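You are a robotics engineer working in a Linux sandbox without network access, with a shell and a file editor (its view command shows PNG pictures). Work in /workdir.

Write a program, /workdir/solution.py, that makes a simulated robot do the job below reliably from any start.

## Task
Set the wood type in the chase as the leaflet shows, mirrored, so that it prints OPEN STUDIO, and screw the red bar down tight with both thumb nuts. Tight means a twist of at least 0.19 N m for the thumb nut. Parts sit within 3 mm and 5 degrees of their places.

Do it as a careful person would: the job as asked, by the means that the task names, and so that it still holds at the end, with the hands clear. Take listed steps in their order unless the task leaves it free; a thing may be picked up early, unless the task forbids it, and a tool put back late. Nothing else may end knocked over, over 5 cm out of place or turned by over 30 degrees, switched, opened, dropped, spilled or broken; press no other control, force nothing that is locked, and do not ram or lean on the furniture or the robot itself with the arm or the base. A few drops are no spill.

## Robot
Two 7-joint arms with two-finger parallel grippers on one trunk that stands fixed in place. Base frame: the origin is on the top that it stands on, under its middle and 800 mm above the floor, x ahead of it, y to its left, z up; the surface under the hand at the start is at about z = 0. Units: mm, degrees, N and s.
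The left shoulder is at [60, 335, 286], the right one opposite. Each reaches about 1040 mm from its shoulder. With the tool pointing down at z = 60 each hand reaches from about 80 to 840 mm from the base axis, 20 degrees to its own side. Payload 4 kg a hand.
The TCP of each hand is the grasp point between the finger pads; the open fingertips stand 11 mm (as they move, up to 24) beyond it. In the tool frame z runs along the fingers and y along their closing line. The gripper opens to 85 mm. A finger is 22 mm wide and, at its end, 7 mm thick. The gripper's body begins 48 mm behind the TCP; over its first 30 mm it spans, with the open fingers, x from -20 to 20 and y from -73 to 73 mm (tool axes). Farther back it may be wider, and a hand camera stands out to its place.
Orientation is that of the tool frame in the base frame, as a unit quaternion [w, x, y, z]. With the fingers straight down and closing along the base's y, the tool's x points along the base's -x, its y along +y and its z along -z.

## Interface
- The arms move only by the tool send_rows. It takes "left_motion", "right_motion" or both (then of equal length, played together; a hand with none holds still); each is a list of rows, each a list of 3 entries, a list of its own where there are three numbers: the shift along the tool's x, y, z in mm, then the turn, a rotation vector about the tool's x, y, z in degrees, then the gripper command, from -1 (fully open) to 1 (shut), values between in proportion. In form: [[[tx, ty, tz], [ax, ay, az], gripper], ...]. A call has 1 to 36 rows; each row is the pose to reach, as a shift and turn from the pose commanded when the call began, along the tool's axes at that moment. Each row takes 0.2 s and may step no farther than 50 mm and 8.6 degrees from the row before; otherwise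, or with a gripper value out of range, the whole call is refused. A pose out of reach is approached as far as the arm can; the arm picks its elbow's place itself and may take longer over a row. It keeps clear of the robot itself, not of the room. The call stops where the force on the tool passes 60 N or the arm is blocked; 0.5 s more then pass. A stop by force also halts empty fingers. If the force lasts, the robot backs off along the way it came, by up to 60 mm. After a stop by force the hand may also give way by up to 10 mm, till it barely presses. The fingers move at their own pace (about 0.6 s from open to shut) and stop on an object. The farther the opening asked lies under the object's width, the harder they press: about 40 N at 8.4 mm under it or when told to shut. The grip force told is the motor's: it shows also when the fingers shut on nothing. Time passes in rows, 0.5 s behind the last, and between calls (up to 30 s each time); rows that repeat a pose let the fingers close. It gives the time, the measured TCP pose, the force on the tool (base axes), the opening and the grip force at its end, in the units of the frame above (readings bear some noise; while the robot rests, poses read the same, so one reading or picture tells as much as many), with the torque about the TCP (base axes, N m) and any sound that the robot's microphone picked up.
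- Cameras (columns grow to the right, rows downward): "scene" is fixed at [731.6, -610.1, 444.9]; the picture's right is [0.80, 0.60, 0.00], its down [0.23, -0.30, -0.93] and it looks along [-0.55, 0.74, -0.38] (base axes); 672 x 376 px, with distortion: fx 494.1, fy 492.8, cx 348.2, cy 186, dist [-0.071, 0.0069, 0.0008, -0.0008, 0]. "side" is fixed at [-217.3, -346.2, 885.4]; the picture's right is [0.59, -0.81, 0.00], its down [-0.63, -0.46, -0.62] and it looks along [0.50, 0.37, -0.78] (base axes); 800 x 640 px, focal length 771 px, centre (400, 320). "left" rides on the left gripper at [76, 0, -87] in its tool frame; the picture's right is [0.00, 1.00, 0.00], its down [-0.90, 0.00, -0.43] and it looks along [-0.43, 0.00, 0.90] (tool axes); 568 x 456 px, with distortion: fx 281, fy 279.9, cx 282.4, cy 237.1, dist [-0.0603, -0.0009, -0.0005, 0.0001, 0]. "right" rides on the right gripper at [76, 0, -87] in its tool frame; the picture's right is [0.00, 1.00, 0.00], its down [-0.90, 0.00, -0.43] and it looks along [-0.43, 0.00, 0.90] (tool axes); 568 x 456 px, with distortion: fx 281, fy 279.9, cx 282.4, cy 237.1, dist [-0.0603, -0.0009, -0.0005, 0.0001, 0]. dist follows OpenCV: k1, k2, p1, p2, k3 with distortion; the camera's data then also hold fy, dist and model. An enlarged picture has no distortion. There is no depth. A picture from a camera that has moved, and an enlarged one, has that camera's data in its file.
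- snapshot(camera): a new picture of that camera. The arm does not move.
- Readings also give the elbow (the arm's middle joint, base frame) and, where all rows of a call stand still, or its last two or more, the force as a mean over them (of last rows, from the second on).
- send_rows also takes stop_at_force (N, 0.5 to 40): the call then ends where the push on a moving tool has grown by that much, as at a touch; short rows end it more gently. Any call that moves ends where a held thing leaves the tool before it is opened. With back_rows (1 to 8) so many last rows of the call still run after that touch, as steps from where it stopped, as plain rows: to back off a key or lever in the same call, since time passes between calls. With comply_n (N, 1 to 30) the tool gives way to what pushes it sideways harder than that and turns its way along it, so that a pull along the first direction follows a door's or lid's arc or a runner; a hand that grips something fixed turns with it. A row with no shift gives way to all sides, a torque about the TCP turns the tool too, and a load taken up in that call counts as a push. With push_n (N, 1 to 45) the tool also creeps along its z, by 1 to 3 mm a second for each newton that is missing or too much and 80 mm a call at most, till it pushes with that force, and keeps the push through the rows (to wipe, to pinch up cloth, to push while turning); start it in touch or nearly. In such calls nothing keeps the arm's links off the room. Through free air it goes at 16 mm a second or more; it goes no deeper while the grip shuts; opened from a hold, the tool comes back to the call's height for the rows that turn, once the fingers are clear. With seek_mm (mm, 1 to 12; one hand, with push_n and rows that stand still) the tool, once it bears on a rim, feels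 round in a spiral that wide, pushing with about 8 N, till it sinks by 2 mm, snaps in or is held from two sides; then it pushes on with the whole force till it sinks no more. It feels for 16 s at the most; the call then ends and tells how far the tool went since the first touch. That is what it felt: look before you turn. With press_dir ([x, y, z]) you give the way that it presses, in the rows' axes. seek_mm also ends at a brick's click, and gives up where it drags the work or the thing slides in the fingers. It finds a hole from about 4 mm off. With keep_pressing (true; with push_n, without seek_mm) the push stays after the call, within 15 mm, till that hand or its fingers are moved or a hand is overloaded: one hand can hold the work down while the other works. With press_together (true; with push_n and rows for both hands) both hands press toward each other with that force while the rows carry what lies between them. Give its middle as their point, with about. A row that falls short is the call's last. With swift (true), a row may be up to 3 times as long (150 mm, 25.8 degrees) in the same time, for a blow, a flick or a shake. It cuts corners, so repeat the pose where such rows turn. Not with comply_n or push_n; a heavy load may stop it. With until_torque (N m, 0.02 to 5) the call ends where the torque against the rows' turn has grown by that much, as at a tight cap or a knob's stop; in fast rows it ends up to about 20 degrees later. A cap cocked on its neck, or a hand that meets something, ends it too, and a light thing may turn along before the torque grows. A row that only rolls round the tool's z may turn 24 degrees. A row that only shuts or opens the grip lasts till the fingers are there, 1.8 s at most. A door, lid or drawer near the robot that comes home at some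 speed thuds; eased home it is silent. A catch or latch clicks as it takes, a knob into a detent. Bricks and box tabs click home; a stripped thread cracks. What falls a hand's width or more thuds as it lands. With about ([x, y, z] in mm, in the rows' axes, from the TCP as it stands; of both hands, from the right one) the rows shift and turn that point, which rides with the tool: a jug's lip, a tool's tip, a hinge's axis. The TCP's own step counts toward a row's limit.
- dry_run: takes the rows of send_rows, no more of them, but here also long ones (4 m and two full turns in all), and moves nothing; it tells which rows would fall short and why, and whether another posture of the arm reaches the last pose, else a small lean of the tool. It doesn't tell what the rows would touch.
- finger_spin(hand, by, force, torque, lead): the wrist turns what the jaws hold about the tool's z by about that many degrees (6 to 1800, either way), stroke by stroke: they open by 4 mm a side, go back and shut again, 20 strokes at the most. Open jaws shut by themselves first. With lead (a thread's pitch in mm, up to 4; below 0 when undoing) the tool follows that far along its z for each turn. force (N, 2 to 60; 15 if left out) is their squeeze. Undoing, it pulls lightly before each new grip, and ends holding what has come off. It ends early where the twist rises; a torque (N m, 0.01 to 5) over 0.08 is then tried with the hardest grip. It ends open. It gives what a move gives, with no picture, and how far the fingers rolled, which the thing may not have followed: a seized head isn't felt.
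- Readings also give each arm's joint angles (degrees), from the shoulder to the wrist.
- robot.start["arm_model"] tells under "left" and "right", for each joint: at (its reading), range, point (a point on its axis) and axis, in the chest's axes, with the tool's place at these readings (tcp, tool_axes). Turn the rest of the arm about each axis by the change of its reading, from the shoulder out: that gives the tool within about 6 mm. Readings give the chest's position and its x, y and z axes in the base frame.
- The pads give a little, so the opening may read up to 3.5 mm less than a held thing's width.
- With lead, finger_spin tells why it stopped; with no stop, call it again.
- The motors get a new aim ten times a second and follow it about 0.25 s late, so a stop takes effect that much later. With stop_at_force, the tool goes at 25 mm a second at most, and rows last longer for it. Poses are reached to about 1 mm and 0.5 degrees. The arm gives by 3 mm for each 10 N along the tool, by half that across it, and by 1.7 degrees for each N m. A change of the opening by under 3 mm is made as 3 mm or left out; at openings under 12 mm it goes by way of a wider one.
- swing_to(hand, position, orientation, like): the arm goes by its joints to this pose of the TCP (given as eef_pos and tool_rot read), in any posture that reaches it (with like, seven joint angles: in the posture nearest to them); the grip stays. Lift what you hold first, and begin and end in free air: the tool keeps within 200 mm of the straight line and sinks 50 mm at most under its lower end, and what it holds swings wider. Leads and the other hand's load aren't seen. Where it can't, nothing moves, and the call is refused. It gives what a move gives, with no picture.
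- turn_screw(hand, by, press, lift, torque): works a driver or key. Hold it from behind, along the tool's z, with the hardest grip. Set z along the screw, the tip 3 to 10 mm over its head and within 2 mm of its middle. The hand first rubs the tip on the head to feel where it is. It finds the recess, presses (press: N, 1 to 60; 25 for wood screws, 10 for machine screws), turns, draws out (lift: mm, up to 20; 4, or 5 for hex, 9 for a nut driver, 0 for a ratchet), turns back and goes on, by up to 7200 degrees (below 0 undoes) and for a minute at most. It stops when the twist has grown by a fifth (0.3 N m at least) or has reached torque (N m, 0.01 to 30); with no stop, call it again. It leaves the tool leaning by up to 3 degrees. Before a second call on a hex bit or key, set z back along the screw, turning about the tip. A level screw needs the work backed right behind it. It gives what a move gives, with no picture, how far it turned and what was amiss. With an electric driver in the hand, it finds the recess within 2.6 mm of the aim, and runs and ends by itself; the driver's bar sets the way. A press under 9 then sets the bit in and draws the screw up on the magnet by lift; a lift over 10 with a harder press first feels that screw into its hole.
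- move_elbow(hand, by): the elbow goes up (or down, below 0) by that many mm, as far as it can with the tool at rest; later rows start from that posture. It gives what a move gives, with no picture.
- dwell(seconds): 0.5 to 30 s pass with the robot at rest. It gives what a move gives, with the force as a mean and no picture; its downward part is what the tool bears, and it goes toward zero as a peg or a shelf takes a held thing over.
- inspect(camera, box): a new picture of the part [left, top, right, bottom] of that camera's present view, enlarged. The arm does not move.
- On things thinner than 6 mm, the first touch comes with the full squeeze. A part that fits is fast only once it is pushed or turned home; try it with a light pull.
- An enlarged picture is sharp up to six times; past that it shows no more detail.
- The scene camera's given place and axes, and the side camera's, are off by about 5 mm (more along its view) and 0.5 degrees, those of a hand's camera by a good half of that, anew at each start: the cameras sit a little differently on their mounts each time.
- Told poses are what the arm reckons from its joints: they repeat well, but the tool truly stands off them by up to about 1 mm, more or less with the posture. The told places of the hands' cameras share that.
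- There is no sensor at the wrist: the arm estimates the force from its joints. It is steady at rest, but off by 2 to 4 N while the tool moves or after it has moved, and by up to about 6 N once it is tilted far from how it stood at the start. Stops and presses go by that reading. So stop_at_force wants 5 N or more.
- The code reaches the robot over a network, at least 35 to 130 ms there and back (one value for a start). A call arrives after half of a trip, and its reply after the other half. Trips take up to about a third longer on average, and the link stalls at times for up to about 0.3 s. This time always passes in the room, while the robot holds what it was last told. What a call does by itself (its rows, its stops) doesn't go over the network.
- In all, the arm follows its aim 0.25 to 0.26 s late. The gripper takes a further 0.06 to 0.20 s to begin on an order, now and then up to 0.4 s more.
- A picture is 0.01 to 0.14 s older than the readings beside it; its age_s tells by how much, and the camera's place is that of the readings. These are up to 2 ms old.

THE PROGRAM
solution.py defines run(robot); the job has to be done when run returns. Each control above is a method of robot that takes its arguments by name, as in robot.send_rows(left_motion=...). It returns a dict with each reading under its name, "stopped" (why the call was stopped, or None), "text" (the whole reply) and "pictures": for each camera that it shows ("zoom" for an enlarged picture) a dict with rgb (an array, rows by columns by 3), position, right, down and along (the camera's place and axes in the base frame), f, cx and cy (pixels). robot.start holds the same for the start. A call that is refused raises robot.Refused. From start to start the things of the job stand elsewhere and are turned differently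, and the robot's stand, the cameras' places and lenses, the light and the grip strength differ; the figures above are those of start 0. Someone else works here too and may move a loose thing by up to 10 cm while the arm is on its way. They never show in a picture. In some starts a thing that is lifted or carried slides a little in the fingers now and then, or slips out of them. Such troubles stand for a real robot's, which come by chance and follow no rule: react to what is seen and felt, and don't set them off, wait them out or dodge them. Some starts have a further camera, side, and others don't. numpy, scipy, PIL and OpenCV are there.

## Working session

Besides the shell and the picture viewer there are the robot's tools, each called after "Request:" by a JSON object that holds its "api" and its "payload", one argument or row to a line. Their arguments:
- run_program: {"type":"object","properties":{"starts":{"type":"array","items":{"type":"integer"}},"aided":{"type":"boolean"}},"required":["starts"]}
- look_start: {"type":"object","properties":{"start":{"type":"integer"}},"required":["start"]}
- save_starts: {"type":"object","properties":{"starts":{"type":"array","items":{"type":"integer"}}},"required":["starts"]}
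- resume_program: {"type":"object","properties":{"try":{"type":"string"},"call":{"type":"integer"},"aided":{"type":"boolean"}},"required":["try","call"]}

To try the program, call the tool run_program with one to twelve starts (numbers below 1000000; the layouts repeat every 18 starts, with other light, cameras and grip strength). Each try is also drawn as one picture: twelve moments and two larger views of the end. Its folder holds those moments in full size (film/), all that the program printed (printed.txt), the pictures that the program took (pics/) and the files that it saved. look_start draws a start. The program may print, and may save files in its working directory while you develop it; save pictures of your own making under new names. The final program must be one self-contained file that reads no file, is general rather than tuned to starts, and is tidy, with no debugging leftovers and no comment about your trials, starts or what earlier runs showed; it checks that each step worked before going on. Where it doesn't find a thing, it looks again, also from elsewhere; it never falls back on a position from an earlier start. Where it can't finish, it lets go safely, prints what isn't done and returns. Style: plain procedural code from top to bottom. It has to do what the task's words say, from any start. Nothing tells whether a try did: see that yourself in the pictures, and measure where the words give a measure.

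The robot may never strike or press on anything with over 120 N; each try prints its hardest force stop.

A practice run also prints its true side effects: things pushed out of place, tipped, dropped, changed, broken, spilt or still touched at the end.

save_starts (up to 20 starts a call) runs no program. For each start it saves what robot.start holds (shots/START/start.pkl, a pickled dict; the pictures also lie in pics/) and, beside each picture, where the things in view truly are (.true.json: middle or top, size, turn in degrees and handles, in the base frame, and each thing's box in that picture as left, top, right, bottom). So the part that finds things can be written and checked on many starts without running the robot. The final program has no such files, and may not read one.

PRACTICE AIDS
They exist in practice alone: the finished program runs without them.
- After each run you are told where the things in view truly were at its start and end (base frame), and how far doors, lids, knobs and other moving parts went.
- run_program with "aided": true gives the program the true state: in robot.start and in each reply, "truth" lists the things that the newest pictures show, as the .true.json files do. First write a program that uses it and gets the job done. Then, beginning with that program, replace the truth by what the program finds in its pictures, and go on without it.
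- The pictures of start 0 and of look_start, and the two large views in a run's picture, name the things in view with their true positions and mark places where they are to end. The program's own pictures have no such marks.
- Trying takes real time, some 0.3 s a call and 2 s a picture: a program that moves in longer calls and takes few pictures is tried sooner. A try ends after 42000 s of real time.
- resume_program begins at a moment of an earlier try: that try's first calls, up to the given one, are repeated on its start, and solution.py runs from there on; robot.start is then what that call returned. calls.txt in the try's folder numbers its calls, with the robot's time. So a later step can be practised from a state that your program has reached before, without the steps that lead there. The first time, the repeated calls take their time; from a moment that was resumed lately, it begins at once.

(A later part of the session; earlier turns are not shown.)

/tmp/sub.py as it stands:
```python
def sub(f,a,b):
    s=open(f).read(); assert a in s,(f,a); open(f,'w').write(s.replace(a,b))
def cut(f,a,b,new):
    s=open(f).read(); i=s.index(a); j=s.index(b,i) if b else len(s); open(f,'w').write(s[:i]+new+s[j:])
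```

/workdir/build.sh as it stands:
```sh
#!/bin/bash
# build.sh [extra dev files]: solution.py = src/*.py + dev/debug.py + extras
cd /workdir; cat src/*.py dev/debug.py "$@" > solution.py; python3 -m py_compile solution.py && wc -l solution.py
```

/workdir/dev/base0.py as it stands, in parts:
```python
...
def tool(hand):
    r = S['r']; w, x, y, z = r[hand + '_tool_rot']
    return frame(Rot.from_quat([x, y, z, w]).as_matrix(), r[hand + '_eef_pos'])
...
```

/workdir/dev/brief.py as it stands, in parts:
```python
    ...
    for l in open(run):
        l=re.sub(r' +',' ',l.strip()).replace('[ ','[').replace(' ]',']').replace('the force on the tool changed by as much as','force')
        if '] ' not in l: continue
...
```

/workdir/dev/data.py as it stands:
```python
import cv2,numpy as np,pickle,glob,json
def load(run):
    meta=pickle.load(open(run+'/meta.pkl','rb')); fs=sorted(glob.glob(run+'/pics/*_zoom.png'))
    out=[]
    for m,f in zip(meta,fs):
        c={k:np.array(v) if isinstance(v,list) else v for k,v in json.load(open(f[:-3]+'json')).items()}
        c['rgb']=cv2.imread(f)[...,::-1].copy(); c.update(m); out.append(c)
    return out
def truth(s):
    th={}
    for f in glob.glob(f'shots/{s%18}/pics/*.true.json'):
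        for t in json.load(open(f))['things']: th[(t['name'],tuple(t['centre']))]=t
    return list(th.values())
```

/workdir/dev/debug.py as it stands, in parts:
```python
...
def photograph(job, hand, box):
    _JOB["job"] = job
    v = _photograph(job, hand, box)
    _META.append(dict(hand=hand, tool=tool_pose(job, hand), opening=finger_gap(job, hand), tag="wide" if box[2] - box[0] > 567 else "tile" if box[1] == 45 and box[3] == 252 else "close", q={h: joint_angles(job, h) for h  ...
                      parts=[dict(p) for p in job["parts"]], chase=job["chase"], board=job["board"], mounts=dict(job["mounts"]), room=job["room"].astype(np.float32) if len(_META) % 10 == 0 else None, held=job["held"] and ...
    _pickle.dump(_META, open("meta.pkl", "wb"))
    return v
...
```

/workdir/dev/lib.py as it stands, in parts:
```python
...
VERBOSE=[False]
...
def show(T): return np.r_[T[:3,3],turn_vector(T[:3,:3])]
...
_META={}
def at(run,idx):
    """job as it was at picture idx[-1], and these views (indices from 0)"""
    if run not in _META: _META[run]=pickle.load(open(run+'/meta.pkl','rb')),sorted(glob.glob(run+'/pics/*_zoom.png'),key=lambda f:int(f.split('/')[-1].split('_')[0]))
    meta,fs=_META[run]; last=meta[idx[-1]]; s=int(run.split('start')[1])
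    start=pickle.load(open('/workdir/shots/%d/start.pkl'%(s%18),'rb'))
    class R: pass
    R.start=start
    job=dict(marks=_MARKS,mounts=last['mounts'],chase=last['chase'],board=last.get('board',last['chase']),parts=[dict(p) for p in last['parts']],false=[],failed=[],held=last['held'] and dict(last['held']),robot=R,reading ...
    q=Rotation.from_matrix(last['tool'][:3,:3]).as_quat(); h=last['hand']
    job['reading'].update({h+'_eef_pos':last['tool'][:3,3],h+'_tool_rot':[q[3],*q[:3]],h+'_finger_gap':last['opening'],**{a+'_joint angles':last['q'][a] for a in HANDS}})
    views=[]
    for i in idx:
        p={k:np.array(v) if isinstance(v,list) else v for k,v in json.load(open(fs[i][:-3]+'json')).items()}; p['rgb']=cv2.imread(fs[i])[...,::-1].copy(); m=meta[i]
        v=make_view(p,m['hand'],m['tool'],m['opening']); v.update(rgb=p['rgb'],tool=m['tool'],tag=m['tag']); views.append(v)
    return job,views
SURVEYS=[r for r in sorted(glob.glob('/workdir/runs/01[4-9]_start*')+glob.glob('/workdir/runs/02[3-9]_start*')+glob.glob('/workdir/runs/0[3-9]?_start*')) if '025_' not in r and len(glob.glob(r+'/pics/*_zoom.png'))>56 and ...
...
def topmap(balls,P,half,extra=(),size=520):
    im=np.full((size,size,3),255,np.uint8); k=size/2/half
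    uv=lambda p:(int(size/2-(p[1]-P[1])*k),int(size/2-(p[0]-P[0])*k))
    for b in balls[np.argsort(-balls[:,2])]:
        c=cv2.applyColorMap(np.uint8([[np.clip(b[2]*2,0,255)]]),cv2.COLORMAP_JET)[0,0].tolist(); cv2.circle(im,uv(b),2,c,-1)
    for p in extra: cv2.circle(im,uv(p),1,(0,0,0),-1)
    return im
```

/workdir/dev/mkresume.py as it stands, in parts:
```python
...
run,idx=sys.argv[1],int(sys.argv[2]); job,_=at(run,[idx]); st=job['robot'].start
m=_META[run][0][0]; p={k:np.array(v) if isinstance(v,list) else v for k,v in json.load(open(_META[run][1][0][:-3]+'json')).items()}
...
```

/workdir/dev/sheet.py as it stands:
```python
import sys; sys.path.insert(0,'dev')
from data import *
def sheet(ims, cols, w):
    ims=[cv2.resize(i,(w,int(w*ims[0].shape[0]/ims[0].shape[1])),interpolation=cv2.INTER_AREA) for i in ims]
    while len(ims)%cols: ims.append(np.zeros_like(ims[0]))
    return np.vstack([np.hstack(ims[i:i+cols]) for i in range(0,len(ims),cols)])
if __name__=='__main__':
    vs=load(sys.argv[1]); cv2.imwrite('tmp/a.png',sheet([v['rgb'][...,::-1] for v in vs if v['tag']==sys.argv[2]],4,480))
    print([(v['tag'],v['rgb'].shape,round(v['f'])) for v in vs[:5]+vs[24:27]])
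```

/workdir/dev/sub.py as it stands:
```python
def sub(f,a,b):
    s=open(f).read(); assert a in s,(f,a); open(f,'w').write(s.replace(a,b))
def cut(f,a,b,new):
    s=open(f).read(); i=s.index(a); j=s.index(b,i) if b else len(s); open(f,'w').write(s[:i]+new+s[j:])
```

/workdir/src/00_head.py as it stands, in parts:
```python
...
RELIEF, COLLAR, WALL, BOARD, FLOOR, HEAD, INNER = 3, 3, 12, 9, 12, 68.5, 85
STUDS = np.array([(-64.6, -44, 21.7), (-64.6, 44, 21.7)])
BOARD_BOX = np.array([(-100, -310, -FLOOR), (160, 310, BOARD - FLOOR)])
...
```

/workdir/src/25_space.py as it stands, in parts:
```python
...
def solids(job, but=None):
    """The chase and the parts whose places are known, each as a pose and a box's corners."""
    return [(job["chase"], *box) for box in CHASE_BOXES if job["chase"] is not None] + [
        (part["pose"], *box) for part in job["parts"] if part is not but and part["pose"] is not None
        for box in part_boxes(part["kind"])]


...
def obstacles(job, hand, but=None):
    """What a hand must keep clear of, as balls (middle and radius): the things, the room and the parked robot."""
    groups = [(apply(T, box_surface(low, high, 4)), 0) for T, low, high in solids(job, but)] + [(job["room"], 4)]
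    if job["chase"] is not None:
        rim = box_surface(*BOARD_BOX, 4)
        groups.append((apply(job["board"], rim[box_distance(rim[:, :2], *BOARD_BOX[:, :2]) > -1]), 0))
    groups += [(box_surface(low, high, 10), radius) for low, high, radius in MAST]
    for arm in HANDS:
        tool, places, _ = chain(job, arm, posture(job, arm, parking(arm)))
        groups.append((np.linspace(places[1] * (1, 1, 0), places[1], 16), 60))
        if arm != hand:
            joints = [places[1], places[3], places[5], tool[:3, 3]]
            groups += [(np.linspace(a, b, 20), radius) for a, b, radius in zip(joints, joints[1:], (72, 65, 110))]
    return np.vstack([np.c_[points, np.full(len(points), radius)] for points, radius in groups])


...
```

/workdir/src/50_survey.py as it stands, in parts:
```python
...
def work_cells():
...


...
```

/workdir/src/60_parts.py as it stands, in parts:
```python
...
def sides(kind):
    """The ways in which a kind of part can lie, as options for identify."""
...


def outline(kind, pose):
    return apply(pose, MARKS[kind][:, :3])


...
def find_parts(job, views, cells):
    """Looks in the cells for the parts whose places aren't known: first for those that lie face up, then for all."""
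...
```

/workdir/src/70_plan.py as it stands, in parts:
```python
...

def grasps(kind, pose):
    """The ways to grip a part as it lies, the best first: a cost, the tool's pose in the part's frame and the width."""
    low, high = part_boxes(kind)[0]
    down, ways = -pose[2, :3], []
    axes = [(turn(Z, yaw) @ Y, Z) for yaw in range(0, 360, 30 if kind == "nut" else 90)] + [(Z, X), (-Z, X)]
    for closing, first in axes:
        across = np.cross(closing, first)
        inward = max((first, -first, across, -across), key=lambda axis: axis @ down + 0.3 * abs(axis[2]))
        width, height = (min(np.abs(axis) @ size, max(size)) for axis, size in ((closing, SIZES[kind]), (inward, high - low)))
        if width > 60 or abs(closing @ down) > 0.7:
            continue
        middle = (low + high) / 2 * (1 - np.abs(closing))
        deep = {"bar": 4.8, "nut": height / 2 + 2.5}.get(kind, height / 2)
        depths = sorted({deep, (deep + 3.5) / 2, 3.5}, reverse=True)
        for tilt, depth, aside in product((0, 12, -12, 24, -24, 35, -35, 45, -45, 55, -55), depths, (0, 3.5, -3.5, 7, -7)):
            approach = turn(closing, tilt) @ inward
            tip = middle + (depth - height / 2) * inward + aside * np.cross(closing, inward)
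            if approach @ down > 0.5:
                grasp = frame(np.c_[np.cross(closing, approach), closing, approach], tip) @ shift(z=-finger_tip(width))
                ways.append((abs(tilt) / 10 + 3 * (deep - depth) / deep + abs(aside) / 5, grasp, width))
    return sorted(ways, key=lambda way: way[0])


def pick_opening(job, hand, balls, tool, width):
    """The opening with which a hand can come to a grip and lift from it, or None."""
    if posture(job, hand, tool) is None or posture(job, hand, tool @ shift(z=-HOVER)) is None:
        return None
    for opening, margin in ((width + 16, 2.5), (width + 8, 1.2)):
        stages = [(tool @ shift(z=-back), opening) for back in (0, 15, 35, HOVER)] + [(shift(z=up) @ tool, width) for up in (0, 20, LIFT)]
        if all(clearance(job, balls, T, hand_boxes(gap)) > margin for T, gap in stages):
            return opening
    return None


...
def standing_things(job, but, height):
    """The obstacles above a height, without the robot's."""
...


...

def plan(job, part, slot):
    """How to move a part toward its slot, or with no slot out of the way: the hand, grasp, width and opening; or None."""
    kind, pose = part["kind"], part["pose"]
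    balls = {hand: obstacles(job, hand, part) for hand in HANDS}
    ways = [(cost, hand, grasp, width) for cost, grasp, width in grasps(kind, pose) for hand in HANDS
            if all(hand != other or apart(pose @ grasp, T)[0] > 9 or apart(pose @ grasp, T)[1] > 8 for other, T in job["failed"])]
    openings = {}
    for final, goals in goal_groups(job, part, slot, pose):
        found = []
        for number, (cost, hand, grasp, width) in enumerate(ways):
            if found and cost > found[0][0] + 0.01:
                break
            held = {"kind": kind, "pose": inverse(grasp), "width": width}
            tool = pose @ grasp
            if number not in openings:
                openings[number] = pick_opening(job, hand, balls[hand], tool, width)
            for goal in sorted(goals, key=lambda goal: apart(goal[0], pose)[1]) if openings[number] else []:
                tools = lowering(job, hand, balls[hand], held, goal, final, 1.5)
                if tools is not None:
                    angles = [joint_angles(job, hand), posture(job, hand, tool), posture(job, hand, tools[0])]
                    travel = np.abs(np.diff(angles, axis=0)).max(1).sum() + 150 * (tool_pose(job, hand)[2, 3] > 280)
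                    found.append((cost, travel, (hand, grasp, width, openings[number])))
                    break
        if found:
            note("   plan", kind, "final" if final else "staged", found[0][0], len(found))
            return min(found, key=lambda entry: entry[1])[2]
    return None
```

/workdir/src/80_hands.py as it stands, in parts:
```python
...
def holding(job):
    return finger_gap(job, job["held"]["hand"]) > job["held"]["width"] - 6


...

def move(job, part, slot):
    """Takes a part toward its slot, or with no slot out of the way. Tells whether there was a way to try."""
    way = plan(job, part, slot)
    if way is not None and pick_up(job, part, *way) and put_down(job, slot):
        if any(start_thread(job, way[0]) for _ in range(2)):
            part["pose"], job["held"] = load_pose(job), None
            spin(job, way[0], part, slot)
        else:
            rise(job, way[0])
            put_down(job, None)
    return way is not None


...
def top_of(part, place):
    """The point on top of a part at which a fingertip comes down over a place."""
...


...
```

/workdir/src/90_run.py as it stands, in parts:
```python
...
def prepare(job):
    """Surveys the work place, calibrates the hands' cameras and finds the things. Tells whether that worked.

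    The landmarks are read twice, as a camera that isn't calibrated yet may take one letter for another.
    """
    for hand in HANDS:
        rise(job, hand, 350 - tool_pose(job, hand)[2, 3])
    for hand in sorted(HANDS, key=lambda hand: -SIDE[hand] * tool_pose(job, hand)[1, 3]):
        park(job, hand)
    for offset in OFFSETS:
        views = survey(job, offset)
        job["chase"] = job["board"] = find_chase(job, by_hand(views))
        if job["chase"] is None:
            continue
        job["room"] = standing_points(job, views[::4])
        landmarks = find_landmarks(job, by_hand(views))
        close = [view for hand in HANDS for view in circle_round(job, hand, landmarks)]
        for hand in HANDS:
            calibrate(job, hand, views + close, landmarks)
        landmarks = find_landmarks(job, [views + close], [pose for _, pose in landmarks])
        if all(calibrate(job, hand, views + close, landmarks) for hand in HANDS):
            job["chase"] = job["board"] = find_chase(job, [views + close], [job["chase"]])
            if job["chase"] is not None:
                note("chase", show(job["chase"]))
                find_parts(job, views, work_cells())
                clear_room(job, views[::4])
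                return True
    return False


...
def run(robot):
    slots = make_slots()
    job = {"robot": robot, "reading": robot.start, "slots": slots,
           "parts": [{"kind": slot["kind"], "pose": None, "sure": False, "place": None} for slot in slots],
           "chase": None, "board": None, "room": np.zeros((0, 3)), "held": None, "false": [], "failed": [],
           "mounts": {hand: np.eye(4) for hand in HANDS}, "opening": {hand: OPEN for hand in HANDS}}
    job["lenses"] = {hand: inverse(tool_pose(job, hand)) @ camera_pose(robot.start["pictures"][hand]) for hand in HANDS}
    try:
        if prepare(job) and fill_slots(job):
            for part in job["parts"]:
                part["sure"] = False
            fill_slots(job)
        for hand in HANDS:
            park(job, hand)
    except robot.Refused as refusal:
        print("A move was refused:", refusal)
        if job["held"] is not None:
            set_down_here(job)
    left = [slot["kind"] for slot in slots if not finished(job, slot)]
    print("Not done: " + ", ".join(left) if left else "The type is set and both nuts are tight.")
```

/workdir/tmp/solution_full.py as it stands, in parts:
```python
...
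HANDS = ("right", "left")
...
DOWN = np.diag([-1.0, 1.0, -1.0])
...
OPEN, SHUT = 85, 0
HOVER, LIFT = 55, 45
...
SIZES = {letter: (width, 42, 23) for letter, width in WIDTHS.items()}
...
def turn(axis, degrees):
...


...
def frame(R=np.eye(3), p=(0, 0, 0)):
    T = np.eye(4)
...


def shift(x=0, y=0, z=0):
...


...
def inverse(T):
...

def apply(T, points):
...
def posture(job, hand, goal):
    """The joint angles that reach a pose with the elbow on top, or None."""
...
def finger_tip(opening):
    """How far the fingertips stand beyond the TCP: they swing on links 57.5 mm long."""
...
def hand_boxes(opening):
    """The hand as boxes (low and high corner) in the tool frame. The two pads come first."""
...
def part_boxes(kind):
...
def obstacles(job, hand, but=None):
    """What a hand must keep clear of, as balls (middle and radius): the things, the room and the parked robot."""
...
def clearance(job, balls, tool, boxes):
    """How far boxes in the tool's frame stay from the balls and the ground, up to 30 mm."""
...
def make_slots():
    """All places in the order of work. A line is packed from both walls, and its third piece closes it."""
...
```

```bash
cd /workdir && sed -n 188,262p runs/023_start36/log.txt | grep -v " chase" | sed -E 's/ +/ /g; s/the force on the tool changed by as much as/force/' | cut -c1-170; ls -d runs/*_start{0,18,36,54}
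```

```text
[996 #163] I step 1 [440.25 298.94 6.93]
[1001 #165] recheck I 0.64 False [ 0.26 -1.31 -0.08 0.14 0.1 -0.36]
[1001 #165] recognise I as I 0.82 0.57 [ 0.17 -1.5 2.48 0.45 0.53 -0.79] 90
[1001 #165] plan I staged 1.39 1
[1007 #166] reach I left 0.76 [-0.58 0.59] 50.0
[1014 #166] send left stopped in row 12 (left hand): force [] F [2.8, -2.6, 0.3] off 3.1 0.5
[1016 #166] I step 2 [441.13 297.04 6.76]
[1021 #168] recognise I as I 0.84 0.84 [0. 0. 0. 0. 0. 0.] 91
[1021 #168] plan I staged 2.6 2
[1026 #169] reach I left 0.79 [ 0.13 -0.21] 50.0
[1034 #169] send left stopped in row 12 (left hand): force [] F [-0.3, -0.4, -0.7] off 5.6 0.1
[1035 #169] I step 3 [440.94 296.78 6.31]
[1038 #171] recognise I as I 0.87 0.87 [0. 0. 0. 0. 0. 0.] 92
[1038 #171] plan I staged 2.6 1
[1048 #172] reach I left 0.83 [2.95 1.46] 50.0
[1055 #172] send left stopped in row 12 (left hand): force [] F [-0.6, 1.6, -1.5] off 9.9 0.3
[1056 #172] I step 4 [443.6 298.47 6.08]
[1067 #174] recognise I as I 0.87 0.7 [-0.28 -2.2 -0.06 0.27 -1.69 -0.26] 90
[1067 #174] plan I staged 3.8 1
[1073 #175] reach I left 0.91 [-1.04 0.66] 50.0
[1087 #175] gripped 42.0 42.6 [0.4, 2.2, -0.2]
[1091 #176] load [0.77 0.82] [ 4.66 -0. 0.06 -0.01 -16.01 -0.05]
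[1091 #176] no route left [358.5 131.9 82.3 154.59 -64.2 32.87] [434.54 300.53 68.84 155.66 -39.85 56.95] [ 5.4 26.6 -27.7 143.2 -25.5 -11.5 43.1]
[1098 #176] send left stopped in row 18 (left hand): force [] F [1.9, 1.9, 0.3] off 10.6 0.1
[1101 #176] I step 5 [361.56 130.51 17.67]
[1106 #178] recheck N 0.64 False [-0.41 0.15 -0.54 0.15 -0.05 0.14]
[1106 #178] recheck E 0.49 False [ 0.31 0. -0.41 -0.28 0.08 0.22]
[1106 #178] recheck P 0.53 False [ 0.15 -0.42 -0.26 -0.61 -0.37 -0.07]
[1106 #178] recognise I as I 0.88 0.79 [ 1.8 -0.53 1.41 22.68 -1.18 -178.03] 90
[1106 #178] plan I staged 1.4 3
[1118 #179] reach I left 0.93 [0.55 2.01] 31.0
[1131 #179] gripped 23.0 23.2 [0.4, 0.5, -0.6]
[1134 #180] load [0.93 0.78] [ 0.25 0.59 0.06 0. -0.04 0.29]
[1145 #180] landing I [-1.05 1.09 0.23] [1.1, -0.2, -1.1]
[1148 #180] N step 3 [304.67 145.51 23.5 ]
[1151 #182] I step 6 [388.85 120.88 15.77]
[1157 #184] recognise I as I 0.85 0.73 [-0.17 2.1 -0.07 0.14 -1.35 0.26] 90
[1157 #184] plan I staged 0.0 6
[1172 #185] reach I left 0.83 [ 0.03 -0.25] 58.0
[1185 #185] gripped 42.0 42.6 [0.6, -0.4, -1.5]
[1189 #186] load [0.72 0.69] [-0.97 0.16 0.05 -0. -0.03 -0.13]
[1200 #186] landing I [-0.36 0.37 -0.28] [0.3, -1.0, 0.4]
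[1203 #186] I step 7 [309.71 -39.62 15.56]
[1206 #188] recognise I as I 0.89 0.89 [0. 0. 0. 0. 0. 0.] 91
[1206 #188] plan I staged 4.88 1
[1224 #189] reach I left 0.73 [-0.19 1.47] 50.0
[1237 #189] gripped 42.0 42.6 [1.1, -0.7, -2.7]
[1240 #190] load [0.77 0.74] [ 0.12 0.43 -0.03 -0. 0.03 0.32]
[1242 #191] load [0.78 0.76] [ 0.12 -0.17 -0.04 -0. 0. 0.26]
[1253 #191] landing I [ 0.04 0.23 -0.45] [-1.0, 0.9, -0.2]
[1256 #191] I step 8 [290.05 -39.72 15.57]
[1260 #193] recognise I as I 0.9 0.9 [0. 0. 0. 0. 0. 0.] 91
[1260 #193] plan I staged 4.88 1
[1275 #194] reach I left 0.68 [-0.18 0.89] 50.0
[1288 #194] gripped 42.0 42.6 [0.7, -1.5, -0.8]
[1294 #195] load [0.88 0.73] [-0.46 0.53 0.15 -0. 0.13 -0.31]
[1304 #195] landing I [-0.82 0.17 -0.42] [0.5, 1.8, 1.7]
[1307 #195] I step 9 [329.1 -79.85 20.58]
[1311 #195] no route left [330.3 -58.3 78.3 94.32 -94.02 49.11] [ 378.84 -24.61 115.58 127.58 -126.97 0. ] [ 25.4 47.5 -1.4 134. 62.2 -54.8 2.3]
[1311 #195] no route left [330.3 -58.3 78.3 94.32 -94.02 49.11] [ 278.84 -25.09 115.58 127.58 -126.97 0. ] [ 25.4 47.5 -1.4 134. 62.2 -54.8 2.3]
[1311 #195] no route left [330.3 -58.3 78.3 94.32 -94.02 49.11] [325.33 -5.62 115.58 166.41 -68.62 0. ] [ 25.4 47.5 -1.4 134. 62.2 -54.8 2.3]
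[1311 #195] no route left [330.3 -58.3 78.3 94.32 -94.02 49.11] [254.85 -76.55 115.58 166.41 -68.62 0. ] [ 25.4 47.5 -1.4 134. 62.2 -54.8 2.3]
[1311 #195] no route left [330.3 -58.3 78.3 94.32 -94.02 49.11] [ 332.4 -5.59 115.58 69.15 -166.19 -0. ] [ 25.4 47.5 -1.4 134. 62.2 -54.8 2.3]
[1311 #195] no route left [330.3 -58.3 78.3 94.32 -94.02 49.11] [ 403.34 -76.08 115.58 69.15 -166.19 -0. ] [ 25.4 47.5 -1.4 134. 62.2 -54.8 2.3]
[1311 #195] no route left [330.3 -58.3 78.3 94.32 -94.02 49.11] [273.94 -30.03 115.58 180. 0.29 0. ] [ 25.4 47.5 -1.4 134. 62.2 -54.8 2.3]
[1311 #195] no route left [330.3 -58.3 78.3 94.32 -94.02 49.11] [ 274.26 -130.03 115.58 180. 0.29 0. ] [ 25.4 47.5 -1.4 134. 62.2 -54.8 2.3]
[1311 #195] no route left [330.3 -58.3 78.3 94.32 -94.02 49.11] [ 383.94 -29.67 115.58 0.29 -180. -0. ] [ 25.4 47.5 -1.4 134. 62.2 -54.8 2.3]
[1311 #195] no route left [330.3 -58.3 78.3 94.32 -94.02 49.11] [ 384.26 -129.67 115.58 0.29 -180. -0. ] [ 25.4 47.5 -1.4 134. 62.2 -54.8 2.3]
[1326 #197] recognise I as I 0.89 0.79 [-0.14 -1.89 -0.62 0. -0. -0.25] 0
[1326 #197] plan I final 0.97 4
[1331 #198] reach I left 0.88 [0.79 0.73] 58.0
[1344 #198] gripped 42.0 42.6 [1.2, 0.3, -1.5]
[1348 #199] load [0.77 0.69] [-0.52 1.03 0.06 0. 0.09 0.04]
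runs/002_start0
runs/003_start0
runs/004_start0
runs/010_start0
runs/015_start18
runs/023_start36
runs/030_start54
```

```bash
cd /workdir && python3 - <<'EOF'
import json,glob
for s in (0,1,4):
  seen={}
  for f in glob.glob(f'shots/{s}/pics/*.true.json'):
    d=json.load(open(f)); d=d if isinstance(d,list) else d.get('things',d)
    for t in d: seen[t['name']]=t
  for n,t in seen.items():
    if not any(k in n for k in ('letter','spacer','nut','bar','strip')): print(s,{k:v for k,v in t.items() if k!='box'})
EOF
cat > dev/t_i2.py <<'EOF'
exec(open('/workdir/dev/lib.py').read())
ims=[]
for run,i in (('023_start36',165),('023_start36',168),('023_start36',171),('023_start36',174)):
    job,v=at('/workdir/runs/'+run,[i]); ims.append(v[0]['rgb'][...,::-1]); print(show(v[0]['tool']), v[0]['tool'][:3,2])
cv2.imwrite('/workdir/tmp/i36.png',np.vstack([np.hstack(ims[:2]),np.hstack(ims[2:])]))
EOF
python3 dev/t_i2.py
```

```text
[ 443.5   294.9    85.   -173.94   45.87    0.72] [-0.01  0.   -1.  ]
[433.3  301.8   82.2  171.16 -43.86  16.69] [ 0.17 -0.09 -0.98]
[434.1  300.7   82.    41.99 164.72  -2.9 ] [ 0.16 -0.08 -0.98]
[419.6  309.2   78.   165.57 -42.27  34.76] [ 0.35 -0.19 -0.92]
```

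View /workdir/tmp/i36.png

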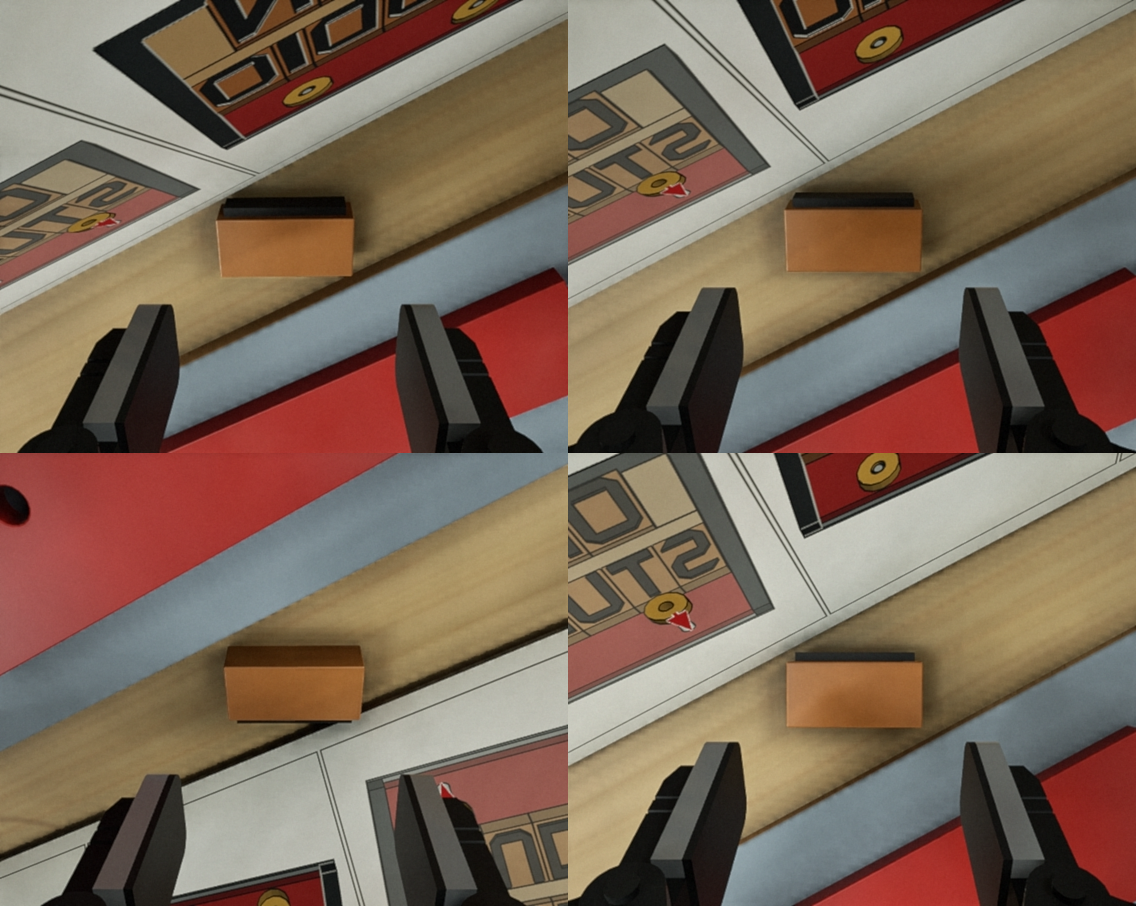

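```bash
cd /workdir && cat > dev/t_i.py <<'EOF'
exec(open('/workdir/dev/lib.py').read())
VERBOSE[0]=True
job,views=at('/workdir/runs/030_start54',[163,164])
part=[p for p in job['parts'] if p['kind']=='I'][0]
things = KDTree(standing_things(job, part, 1)[:, :2])
points, middle = outline(part["kind"], part["pose"]), part["pose"][:3, 3]
yaw = max(range(0, 360, 15), key=lambda yaw: sum(things.query((points + way * turn(Z, yaw) @ X)[:, :2])[0].min() for way in (5, 15, 25)))
print(yaw); direction = turn(Z, yaw) @ X
tip=top_of(part, middle); print(tip)
for hand in HANDS:
  balls=obstacles(job,hand,part)
  for y in range(0,360,30):
    T=frame(turn(Z, y) @ DOWN, tip) @ shift(z=-finger_tip(SHUT))
    print(hand,y,[(posture(job,hand,S) is not None,round(clearance(job,balls,S,hand_boxes(SHUT)),1)) for S in (T, T @ shift(z=-20), T @ shift(z=-HOVER))])
# the leaflet in all surveys
for run in SURVEYS:
    meta=pickle.load(open(run+'/meta.pkl','rb')); m=next((m for m in meta[::-1] if m.get('room') is not None and len(m['room'])),None)
    if m is None or 'board' not in m: continue
    r=apply(inverse(m['board']),m['room']); r[:,2]+=12; r=r[(r[:,0]>170)&(r[:,2]>40)&(r[:,2]<200)]
    if len(r)<100: print(run[-12:],len(r)); continue
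    A=np.c_[np.ones(len(r)),r[:,2],r[:,1]-np.median(r[:,1])]; f=least_squares(lambda x:A@x-r[:,0],[210,.5,0],loss='cauchy',f_scale=3)
    ok=np.abs(f.fun)<6
    print(run[-12:],len(r),f.x,ok.mean().round(2),np.percentile(r[ok,1],[1,99]).round(),np.percentile(f.fun,[1,10,50,90,99]).round(1))
EOF
python3 dev/t_i.py 2>&1 | cut -c1-170
```

```text
285
(np.float64(441.9796650082908), np.float64(299.06098134637585), np.float64(13.000025880259802))
right 0 [(False, np.float64(13.0)), (False, np.float64(13.0)), (False, np.float64(30.0))]
right 30 [(False, np.float64(1.7)), (False, np.float64(12.0)), (False, np.float64(28.5))]
right 60 [(False, np.float64(-4.4)), (False, np.float64(6.4)), (False, np.float64(22.8))]
right 90 [(False, np.float64(-5.8)), (False, np.float64(6.2)), (False, np.float64(21.7))]
right 120 [(False, np.float64(-5.8)), (False, np.float64(5.6)), (False, np.float64(21.2))]
right 150 [(False, np.float64(5.9)), (False, np.float64(7.0)), (False, np.float64(13.1))]
right 180 [(False, np.float64(-4.8)), (False, np.float64(-4.0)), (False, np.float64(9.6))]
right 210 [(False, np.float64(1.2)), (False, np.float64(12.0)), (False, np.float64(25.7))]
right 240 [(False, np.float64(-4.4)), (False, np.float64(6.4)), (False, np.float64(22.8))]
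right 270 [(False, np.float64(-5.8)), (False, np.float64(6.2)), (False, np.float64(21.7))]
right 300 [(False, np.float64(-5.8)), (False, np.float64(5.6)), (False, np.float64(21.2))]
right 330 [(False, np.float64(8.2)), (False, np.float64(11.4)), (False, np.float64(28.5))]
left 0 [(False, np.float64(13.0)), (False, np.float64(13.0)), (False, np.float64(30.0))]
left 30 [(True, np.float64(1.7)), (True, np.float64(12.0)), (True, np.float64(28.5))]
left 60 [(True, np.float64(-4.4)), (True, np.float64(6.4)), (True, np.float64(22.8))]
left 90 [(True, np.float64(-5.8)), (True, np.float64(6.2)), (True, np.float64(21.7))]
left 120 [(True, np.float64(-5.8)), (True, np.float64(5.6)), (True, np.float64(21.2))]
left 150 [(True, np.float64(5.9)), (True, np.float64(7.0)), (True, np.float64(13.1))]
left 180 [(True, np.float64(-4.8)), (True, np.float64(-4.0)), (True, np.float64(9.6))]
left 210 [(True, np.float64(1.2)), (True, np.float64(12.0)), (True, np.float64(25.7))]
left 240 [(True, np.float64(-4.4)), (True, np.float64(6.4)), (True, np.float64(22.8))]
left 270 [(True, np.float64(-5.8)), (True, np.float64(6.2)), (True, np.float64(21.7))]
left 300 [(True, np.float64(-5.8)), (True, np.float64(5.6)), (True, np.float64(21.2))]
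left 330 [(False, np.float64(8.2)), (False, np.float64(11.4)), (False, np.float64(28.5))]
/029_start43 3387 [219.16   0.57   0.01] 0.59 [-16. 559.] [-162.9 -127.6   -1.6    6.4   62.6]
/029_start45 2752 [197.81   0.58  -0.  ] 0.4 [-590.  400.] [-194.5 -159.8   -4.     7.8   35.9]
/029_start46 1878 [188.89   0.57  -0.01] 0.41 [-20. 555.] [-219.3 -149.9   -1.8   21.5   40.7]
/029_start47 2420 [221.44   0.57  -0.02] 0.41 [  0. 550.] [-161.3 -120.4   -2.8   23.1   79.7]
/029_start48 2458 [208.92   0.58   0.01] 0.47 [-20. 550.] [-177.6 -147.8   -1.7   13.8   56.9]
/029_start49 2113 [213.36   0.57   0.01] 0.44 [-760.  354.] [-175.  -141.6   -3.7    6.6   59.3]
/030_start51 2008 [203.75   0.57   0.01] 0.49 [-751.  420.] [-180.8 -152.3   -2.8    6.7   43. ]
/030_start52 1975 [215.73   0.57   0.05] 0.44 [-556.  584.] [-204.8 -164.1   -2.4   19.    63. ]
/030_start53 2933 [187.44   0.59  -0.02] 0.41 [-746.  414.] [-185.6 -147.8   -4.6    7.1   30.4]
/030_start54 3321 [204.31   0.58   0.01] 0.47 [-705.  380.] [-174.6 -146.1   -3.     6.9   34.7]
/030_start58 2463 [204.41   0.57   0.02] 0.47 [-21. 384.] [-191.8 -159.7   -3.3    7.2   18.9]
/030_start68 2723 [210.22   0.58  -0.04] 0.44 [  9. 404.] [-142.5 -112.8   -2.2   14.4   79.9]
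```

```bash
cd /workdir && cp -r src tmp/src_030 && python3 - <<'EOF'
exec(open('dev/sub.py').read())
sub('src/00_head.py','''STUDS = np.array''','''LEAFLET_LEAN = 0.577
STUDS = np.array''')
s=open('src/50_survey.py').read().rstrip('\n')
s+='''


def find_leaflet(job):
    """Takes the points on the leaflet, which leans back behind the board, out of the room's.

    They are set into its plane and continued down to the table, as parts may lie at its very foot.
    """
    points = apply(inverse(job["board"]), job["room"])
    feet = points[:, 0] - LEAFLET_LEAN * points[:, 2]
    behind = (feet > BOARD_BOX[1, 0]) & (points[:, 2] > 25)
    if behind.sum() < 300:
        return
    usual = np.bincount((feet[behind] / 4).astype(int)).argmax() * 4 + 2
    foot = least_squares(lambda line: (np.polyval(line, points[:, 1]) - feet)[behind], (0, usual), loss="arctan", f_scale=5).x
    off = feet - np.polyval(foot, points[:, 1])
    flat = [len(near) > 50 and np.median(np.abs(off[near])) < 6 for near in KDTree(points).query_ball_point(points, 40)]
    on = flat & (np.abs(off) < 20)
    plane = np.vstack([points[on] - np.outer(off[on], X) - down * np.array([LEAFLET_LEAN, 0, 1]) for down in range(0, 65, 5)])
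    plane = plane[np.unique(np.round(plane[:, 1:] / 5), axis=0, return_index=True)[1]]
    job["room"], job["leaflet"] = job["room"][~on], apply(job["board"], plane[plane[:, 2] > -FLOOR])
'''
open('src/50_survey.py','w').write(s+'\n')
sub('src/25_space.py','''for T, low, high in solids(job, but)] + [(job["room"], 4)]
''','''for T, low, high in solids(job, but)]
    groups += [(job["room"], 4), (job["leaflet"], 2)]
''')
sub('src/90_run.py','''                find_parts(job, views, work_cells())
''','''                find_parts(job, views, work_cells())
                find_leaflet(job)
''')
sub('src/90_run.py','''"chase": None, "board": None, "room": np.zeros((0, 3)), "held": None, "false": [], "failed": [],
''','''"chase": None, "board": None, "room": np.zeros((0, 3)), "leaflet": np.zeros((0, 3)),
           "held": None, "false": [], "failed": [],
''')
sub('dev/lib.py',"slots=make_slots())","slots=make_slots(),leaflet=np.float64(next((m['leaflet'] for m in meta[idx[-1]::-1] if m.get('leaflet') is not None),np.zeros((0,3)))))")
sub('dev/debug.py','held=job["held"] and','leaflet=job["leaflet"].astype(np.float32) if len(_META) % 10 == 0 else None, held=job["held"] and')
EOF
grep -n "room" dev/mkresume.py | cut -c1-220
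cat > dev/t_leaf.py <<'EOF'
exec(open('/workdir/dev/lib.py').read())
ims=[]
for run in [r for r in SURVEYS if r[-11:-8] in ('029','030','023')]:
    at(run,[0]); meta=_META[run][0]
    k=next((i for i,m in enumerate(meta) if any(p['pose'] is not None for p in m['parts'])),None)
    job,_=at(run,[k+12]); del _META[run]
    n=len(job['room']); t=time.time(); find_leaflet(job); L=job['leaflet']
    low=L[L[:,2]<5]
    print(run[-11:],n,len(job['room']),len(L),low.min(0).round(),low.max(0).round(),round(time.time()-t,1))
    r=job['room']; r=r[r[:,2]<130]
    ims.append(topmap(np.vstack([r,L[L[:,2]<130]]),np.r_[450,250,0],420,low,300))
sheet(ims,6,'/workdir/tmp/leaf.png') if 0 else cv2.imwrite('/workdir/tmp/leaf.png',np.vstack([np.hstack(ims[i:i+6]) for i in range(0,len(ims)//6*6,6)]))
EOF
python3 dev/t_leaf.py
```

```text
10:S={k:job[k] for k in('slots','parts','chase','board','room','mounts')}; S.update(lenses=lenses,start=start)Traceback (most recent call last):
  File "/workdir/dev/t_leaf.py", line 9, in <module>
    print(run[-11:],n,len(job['room']),len(L),low.min(0).round(),low.max(0).round(),round(time.time()-t,1))
                                              ~~~~~~~^^^
    return umr_minimum(a, axis, None, out, keepdims, initial, where)
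ValueError: zero-size array to reduction operation minimum which has no identity
```

```bash
cd /workdir && sed -i "s/'board','room','mounts')/'board','room','leaflet','mounts')/" dev/mkresume.py && sed -i "s/if r\[-11:-8\] in ('029','030','023')/if r.split('\/')[-1][:3] in ('029','030','023')/; s/    low=L\[L\[:,2\]<5\]/    low=L[L[:,2]<5]\n    if not len(low): print(run,n,len(L)); continue/" dev/t_leaf.py && python3 dev/t_leaf.py
```

```text
/workdir/runs/023_start36 4899 2106
/workdir/runs/023_start37 5271 1953
/workdir/runs/023_start39 4255 1964
/workdir/runs/023_start41 5667 2362
/workdir/runs/023_start42 4196 2190
/workdir/runs/023_start44 3559 1569
/workdir/runs/029_start43 5779 2578
/workdir/runs/029_start45 4224 1898
/workdir/runs/029_start46 3948 1308
/workdir/runs/029_start47 4321 1892
/workdir/runs/029_start48 4977 2151
/workdir/runs/029_start49 4311 1768
/workdir/runs/030_start51 3891 2082
/workdir/runs/030_start52 3357 1724
/workdir/runs/030_start53 5096 2222
/workdir/runs/030_start54 5869 2548
/workdir/runs/030_start58 4276 1838
/workdir/runs/030_start68 5131 2226Traceback (most recent call last):
  File "/workdir/dev/t_leaf.py", line 13, in <module>
    sheet(ims,6,'/workdir/tmp/leaf.png') if 0 else cv2.imwrite('/workdir/tmp/leaf.png',np.vstack([np.hstack(ims[i:i+6]) for i in range(0,len(ims)//6*6,6)]))
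                                                                                       ~~~~~~~~~^^^^^^^^^^^^^^^^^^^^^^^^^^^^^^^^^^^^^^^^^^^^^^^^^^^^^^^^^^^
    return _nx.concatenate(arrs, 0, dtype=dtype, casting=casting)
           ~~~~~~~~~~~~~~~^^^^^^^^^^^^^^^^^^^^^^^^^^^^^^^^^^^^^^^
ValueError: need at least one array to concatenate
```

```bash
cd /workdir && sed -i "s/low=L\[L\[:,2\]<5\]/low=L[L[:,2]<6]/" dev/t_leaf.py && python3 dev/t_leaf.py
```

```text
023_start36 4899 3297 2106 [ 454. -475.    5.] [466. 505.   5.] 0.1
023_start37 5271 3819 1953 [ 455. -470.    5.] [457. 500.   5.] 0.2
023_start39 4255 2762 1964 [454. 135.   5.] [469. 495.   5.] 0.1
023_start41 5667 2526 2362 [ 504. -390.    5.] [541. 430.   5.] 0.2
023_start42 4196 2201 2190 [ 492. -145.    5.] [496. 455.   5.] 0.1
023_start44 3559 2485 1569 [509.  15.   5.] [510. 435.   5.] 0.1
029_start43 5779 2753 2578 [523.  35.   5.] [529. 455.   5.] 0.2
029_start45 4224 2347 1898 [505. -15.   5.] [505. 395.   5.] 0.2
029_start46 3948 3224 1308 [492.  85.   5.] [497. 450.   5.] 0.1
029_start47 4321 2830 1892 [472.  50.   5.] [483. 460.   5.] 0.1
029_start48 4977 3008 2151 [ 508. -440.    5.] [520. 455.   5.] 0.2
029_start49 4311 3003 1768 [ 509. -455.    5.] [523. 475.   5.] 0.2
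030_start51 3891 2349 2082 [ 457. -420.    5.] [461. 570.   5.] 0.1
030_start52 3357 2189 1724 [ 452. -555.    5.] [477. 420.   5.] 0.1
030_start53 5096 3256 2222 [ 442. -435.    5.] [455. 505.   5.] 0.2
030_start54 5869 3215 2548 [ 454. -315.    5.] [465. 500.   5.] 0.2
030_start58 4276 1975 1838 [ 505. -250.    5.] [513. 340.   5.] 0.2
030_start68 5131 3317 2226 [508.  55.   5.] [519. 445.   5.] 0.2
```

View /workdir/tmp/leaf.png

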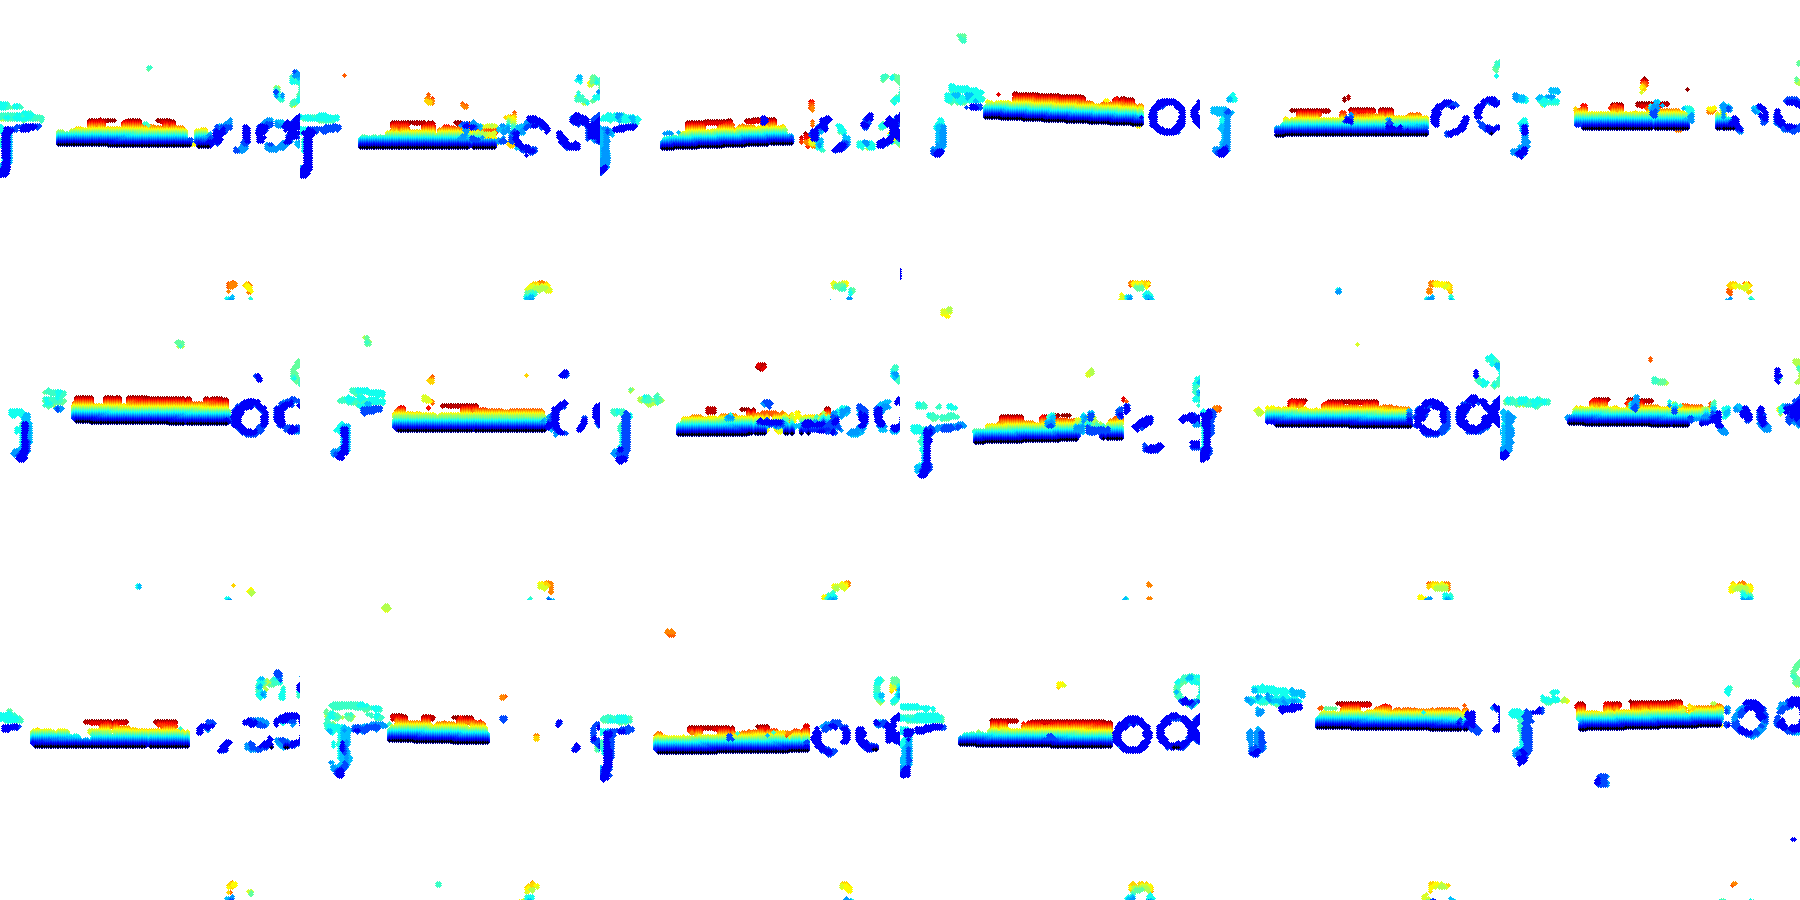

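```bash
cd /workdir && python3 - <<'EOF'
exec(open('dev/sub.py').read())
sub('src/50_survey.py','''    on = flat & (np.abs(off) < 20)
''','''    on = flat & (np.abs(off) < 20)
    on &= np.abs(points[:, 1] - np.median(points[np.abs(off) < 6, 1])) < 250
''')
cut('src/70_plan.py','def grasps(','def pick_opening','''def grasps(kind, pose, skews=(0,)):
    """The ways to grip a part as it lies, the best first: a cost, the tool's pose in the part's frame and the width.

    With a skew (degrees) the jaws meet the part's corners instead of its sides.
    """
    low, high = part_boxes(kind)[0]
    down, ways = -pose[2, :3], []
    axes = [(turn(Z, yaw) @ Y, Z) for yaw in range(0, 360, 30 if kind == "nut" else 90)] + [(Z, X), (-Z, X)]
    for (square, first), skew in product(axes, skews):
        across = np.cross(square, first)
        inward = max((first, -first, across, -across), key=lambda axis: axis @ down + 0.3 * abs(axis[2]))
        closing = turn(inward, skew) @ square
        width, height = (min(np.abs(axis) @ size, max(size)) for axis, size in ((square, SIZES[kind]), (inward, high - low)))
        if skew:
            width = min(np.abs(closing) @ SIZES[kind], (width + 22 * norm(np.cross(closing, square))) / (closing @ square))
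        if width > 60 or abs(closing @ down) > 0.7:
            continue
        middle = (low + high) / 2 * (1 - np.abs(square))
        deep = {"bar": 4.8, "nut": height / 2 + 2.5}.get(kind, height / 2)
        depths = sorted({deep, (deep + 3.5) / 2, 3.5}, reverse=True)
        for tilt, depth, aside in product((0, 12, -12, 24, -24, 35, -35, 45, -45, 55, -55), depths, (0, 3.5, -3.5, 7, -7)):
            approach = turn(closing, tilt) @ inward
            tip = middle + (depth - height / 2) * inward + aside * np.cross(closing, inward)
            if approach @ down > 0.5 and not (skew and max(abs(tilt) / 8, abs(aside)) > 4):
                grasp = frame(np.c_[np.cross(closing, approach), closing, approach], tip) @ shift(z=-finger_tip(width))
                ways.append((abs(tilt) / 10 + 3 * (deep - depth) / deep + abs(aside) / 5, grasp, width))
    return sorted(ways, key=lambda way: way[0])


''')
sub('src/70_plan.py','def plan(job, part, slot):','def plan(job, part, slot, skews=(0,)):')
sub('src/70_plan.py','in grasps(kind, pose) for','in grasps(kind, pose, skews) for')
sub('src/80_hands.py','''def move(job, part, slot):''','''def move(job, part, slot, skews=(0,)):''')
sub('src/80_hands.py','''way = plan(job, part, slot)''','''way = plan(job, part, slot, skews)''')
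sub('src/80_hands.py','''> job["held"]["width"] - 6''','''> job["held"]["width"] / 2''')
EOF
cat > dev/t_i.py <<'EOF'
exec(open('/workdir/dev/lib.py').read())
VERBOSE[0]=True
for run,idx in (('030_start54',[163,164]),('023_start36',[163,164,165]),('023_start36',[169,170,171])):
  job,views=at('/workdir/runs/'+run,idx); find_leaflet(job)
  part=[p for p in job['parts'] if p['kind']=='I'][0]; pose=part['pose']
  L=job['leaflet']; print(run,show(pose),L[(L[:,2]<6)&(abs(L[:,1]-320)<4)])
  for skews in ((0,),(15,-15,30,-30)):
    t=time.time(); w=plan(job,part,job['slots'][10] if skews==(0,) else None,skews); print(skews,round(time.time()-t,1))
    if w:
        hand,grasp,width,opening=w; tool=pose@grasp; balls=obstacles(job,hand,part)
        print(hand,width,opening,tool[:3,2],tool[:3,1],apply(tool,finger_tip(width)*Z),clearance(job,balls,tool,hand_boxes(opening)))
EOF
python3 dev/t_i.py
```

```text
030_start54 [441.98 299.06   6.5  111.07 -28.63 111.07] [[462.15 319.98   5.  ]]
(0,) 4.2
(15, -15, 30, -30) 8.1
023_start36 [441.7  296.44   6.76  22.86  87.88 -22.86] [[463.45 320.01   5.  ]]
(0,) 4.3
   plan I staged 1.2 6
(15, -15, 30, -30) 8.5
left 47.873066958946424 63.873066958946424 [ 0.21  0.   -0.98] [ 0.01 -1.    0.  ] [440.39 297.18   6.76] 7.762438318516882
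023_start36 [440.65 297.     6.08  23.22  89.64 -21.99] [[463.45 320.01   5.  ]]
(0,) 4.6
   plan I staged 1.2 6
(15, -15, 30, -30) 9.3
left 46.52172274149885 54.52172274149885 [ 0.18 -0.03 -0.98] [-0.24 -0.97 -0.01] [439.33 297.72   6.13] 2.5730278554265515
```

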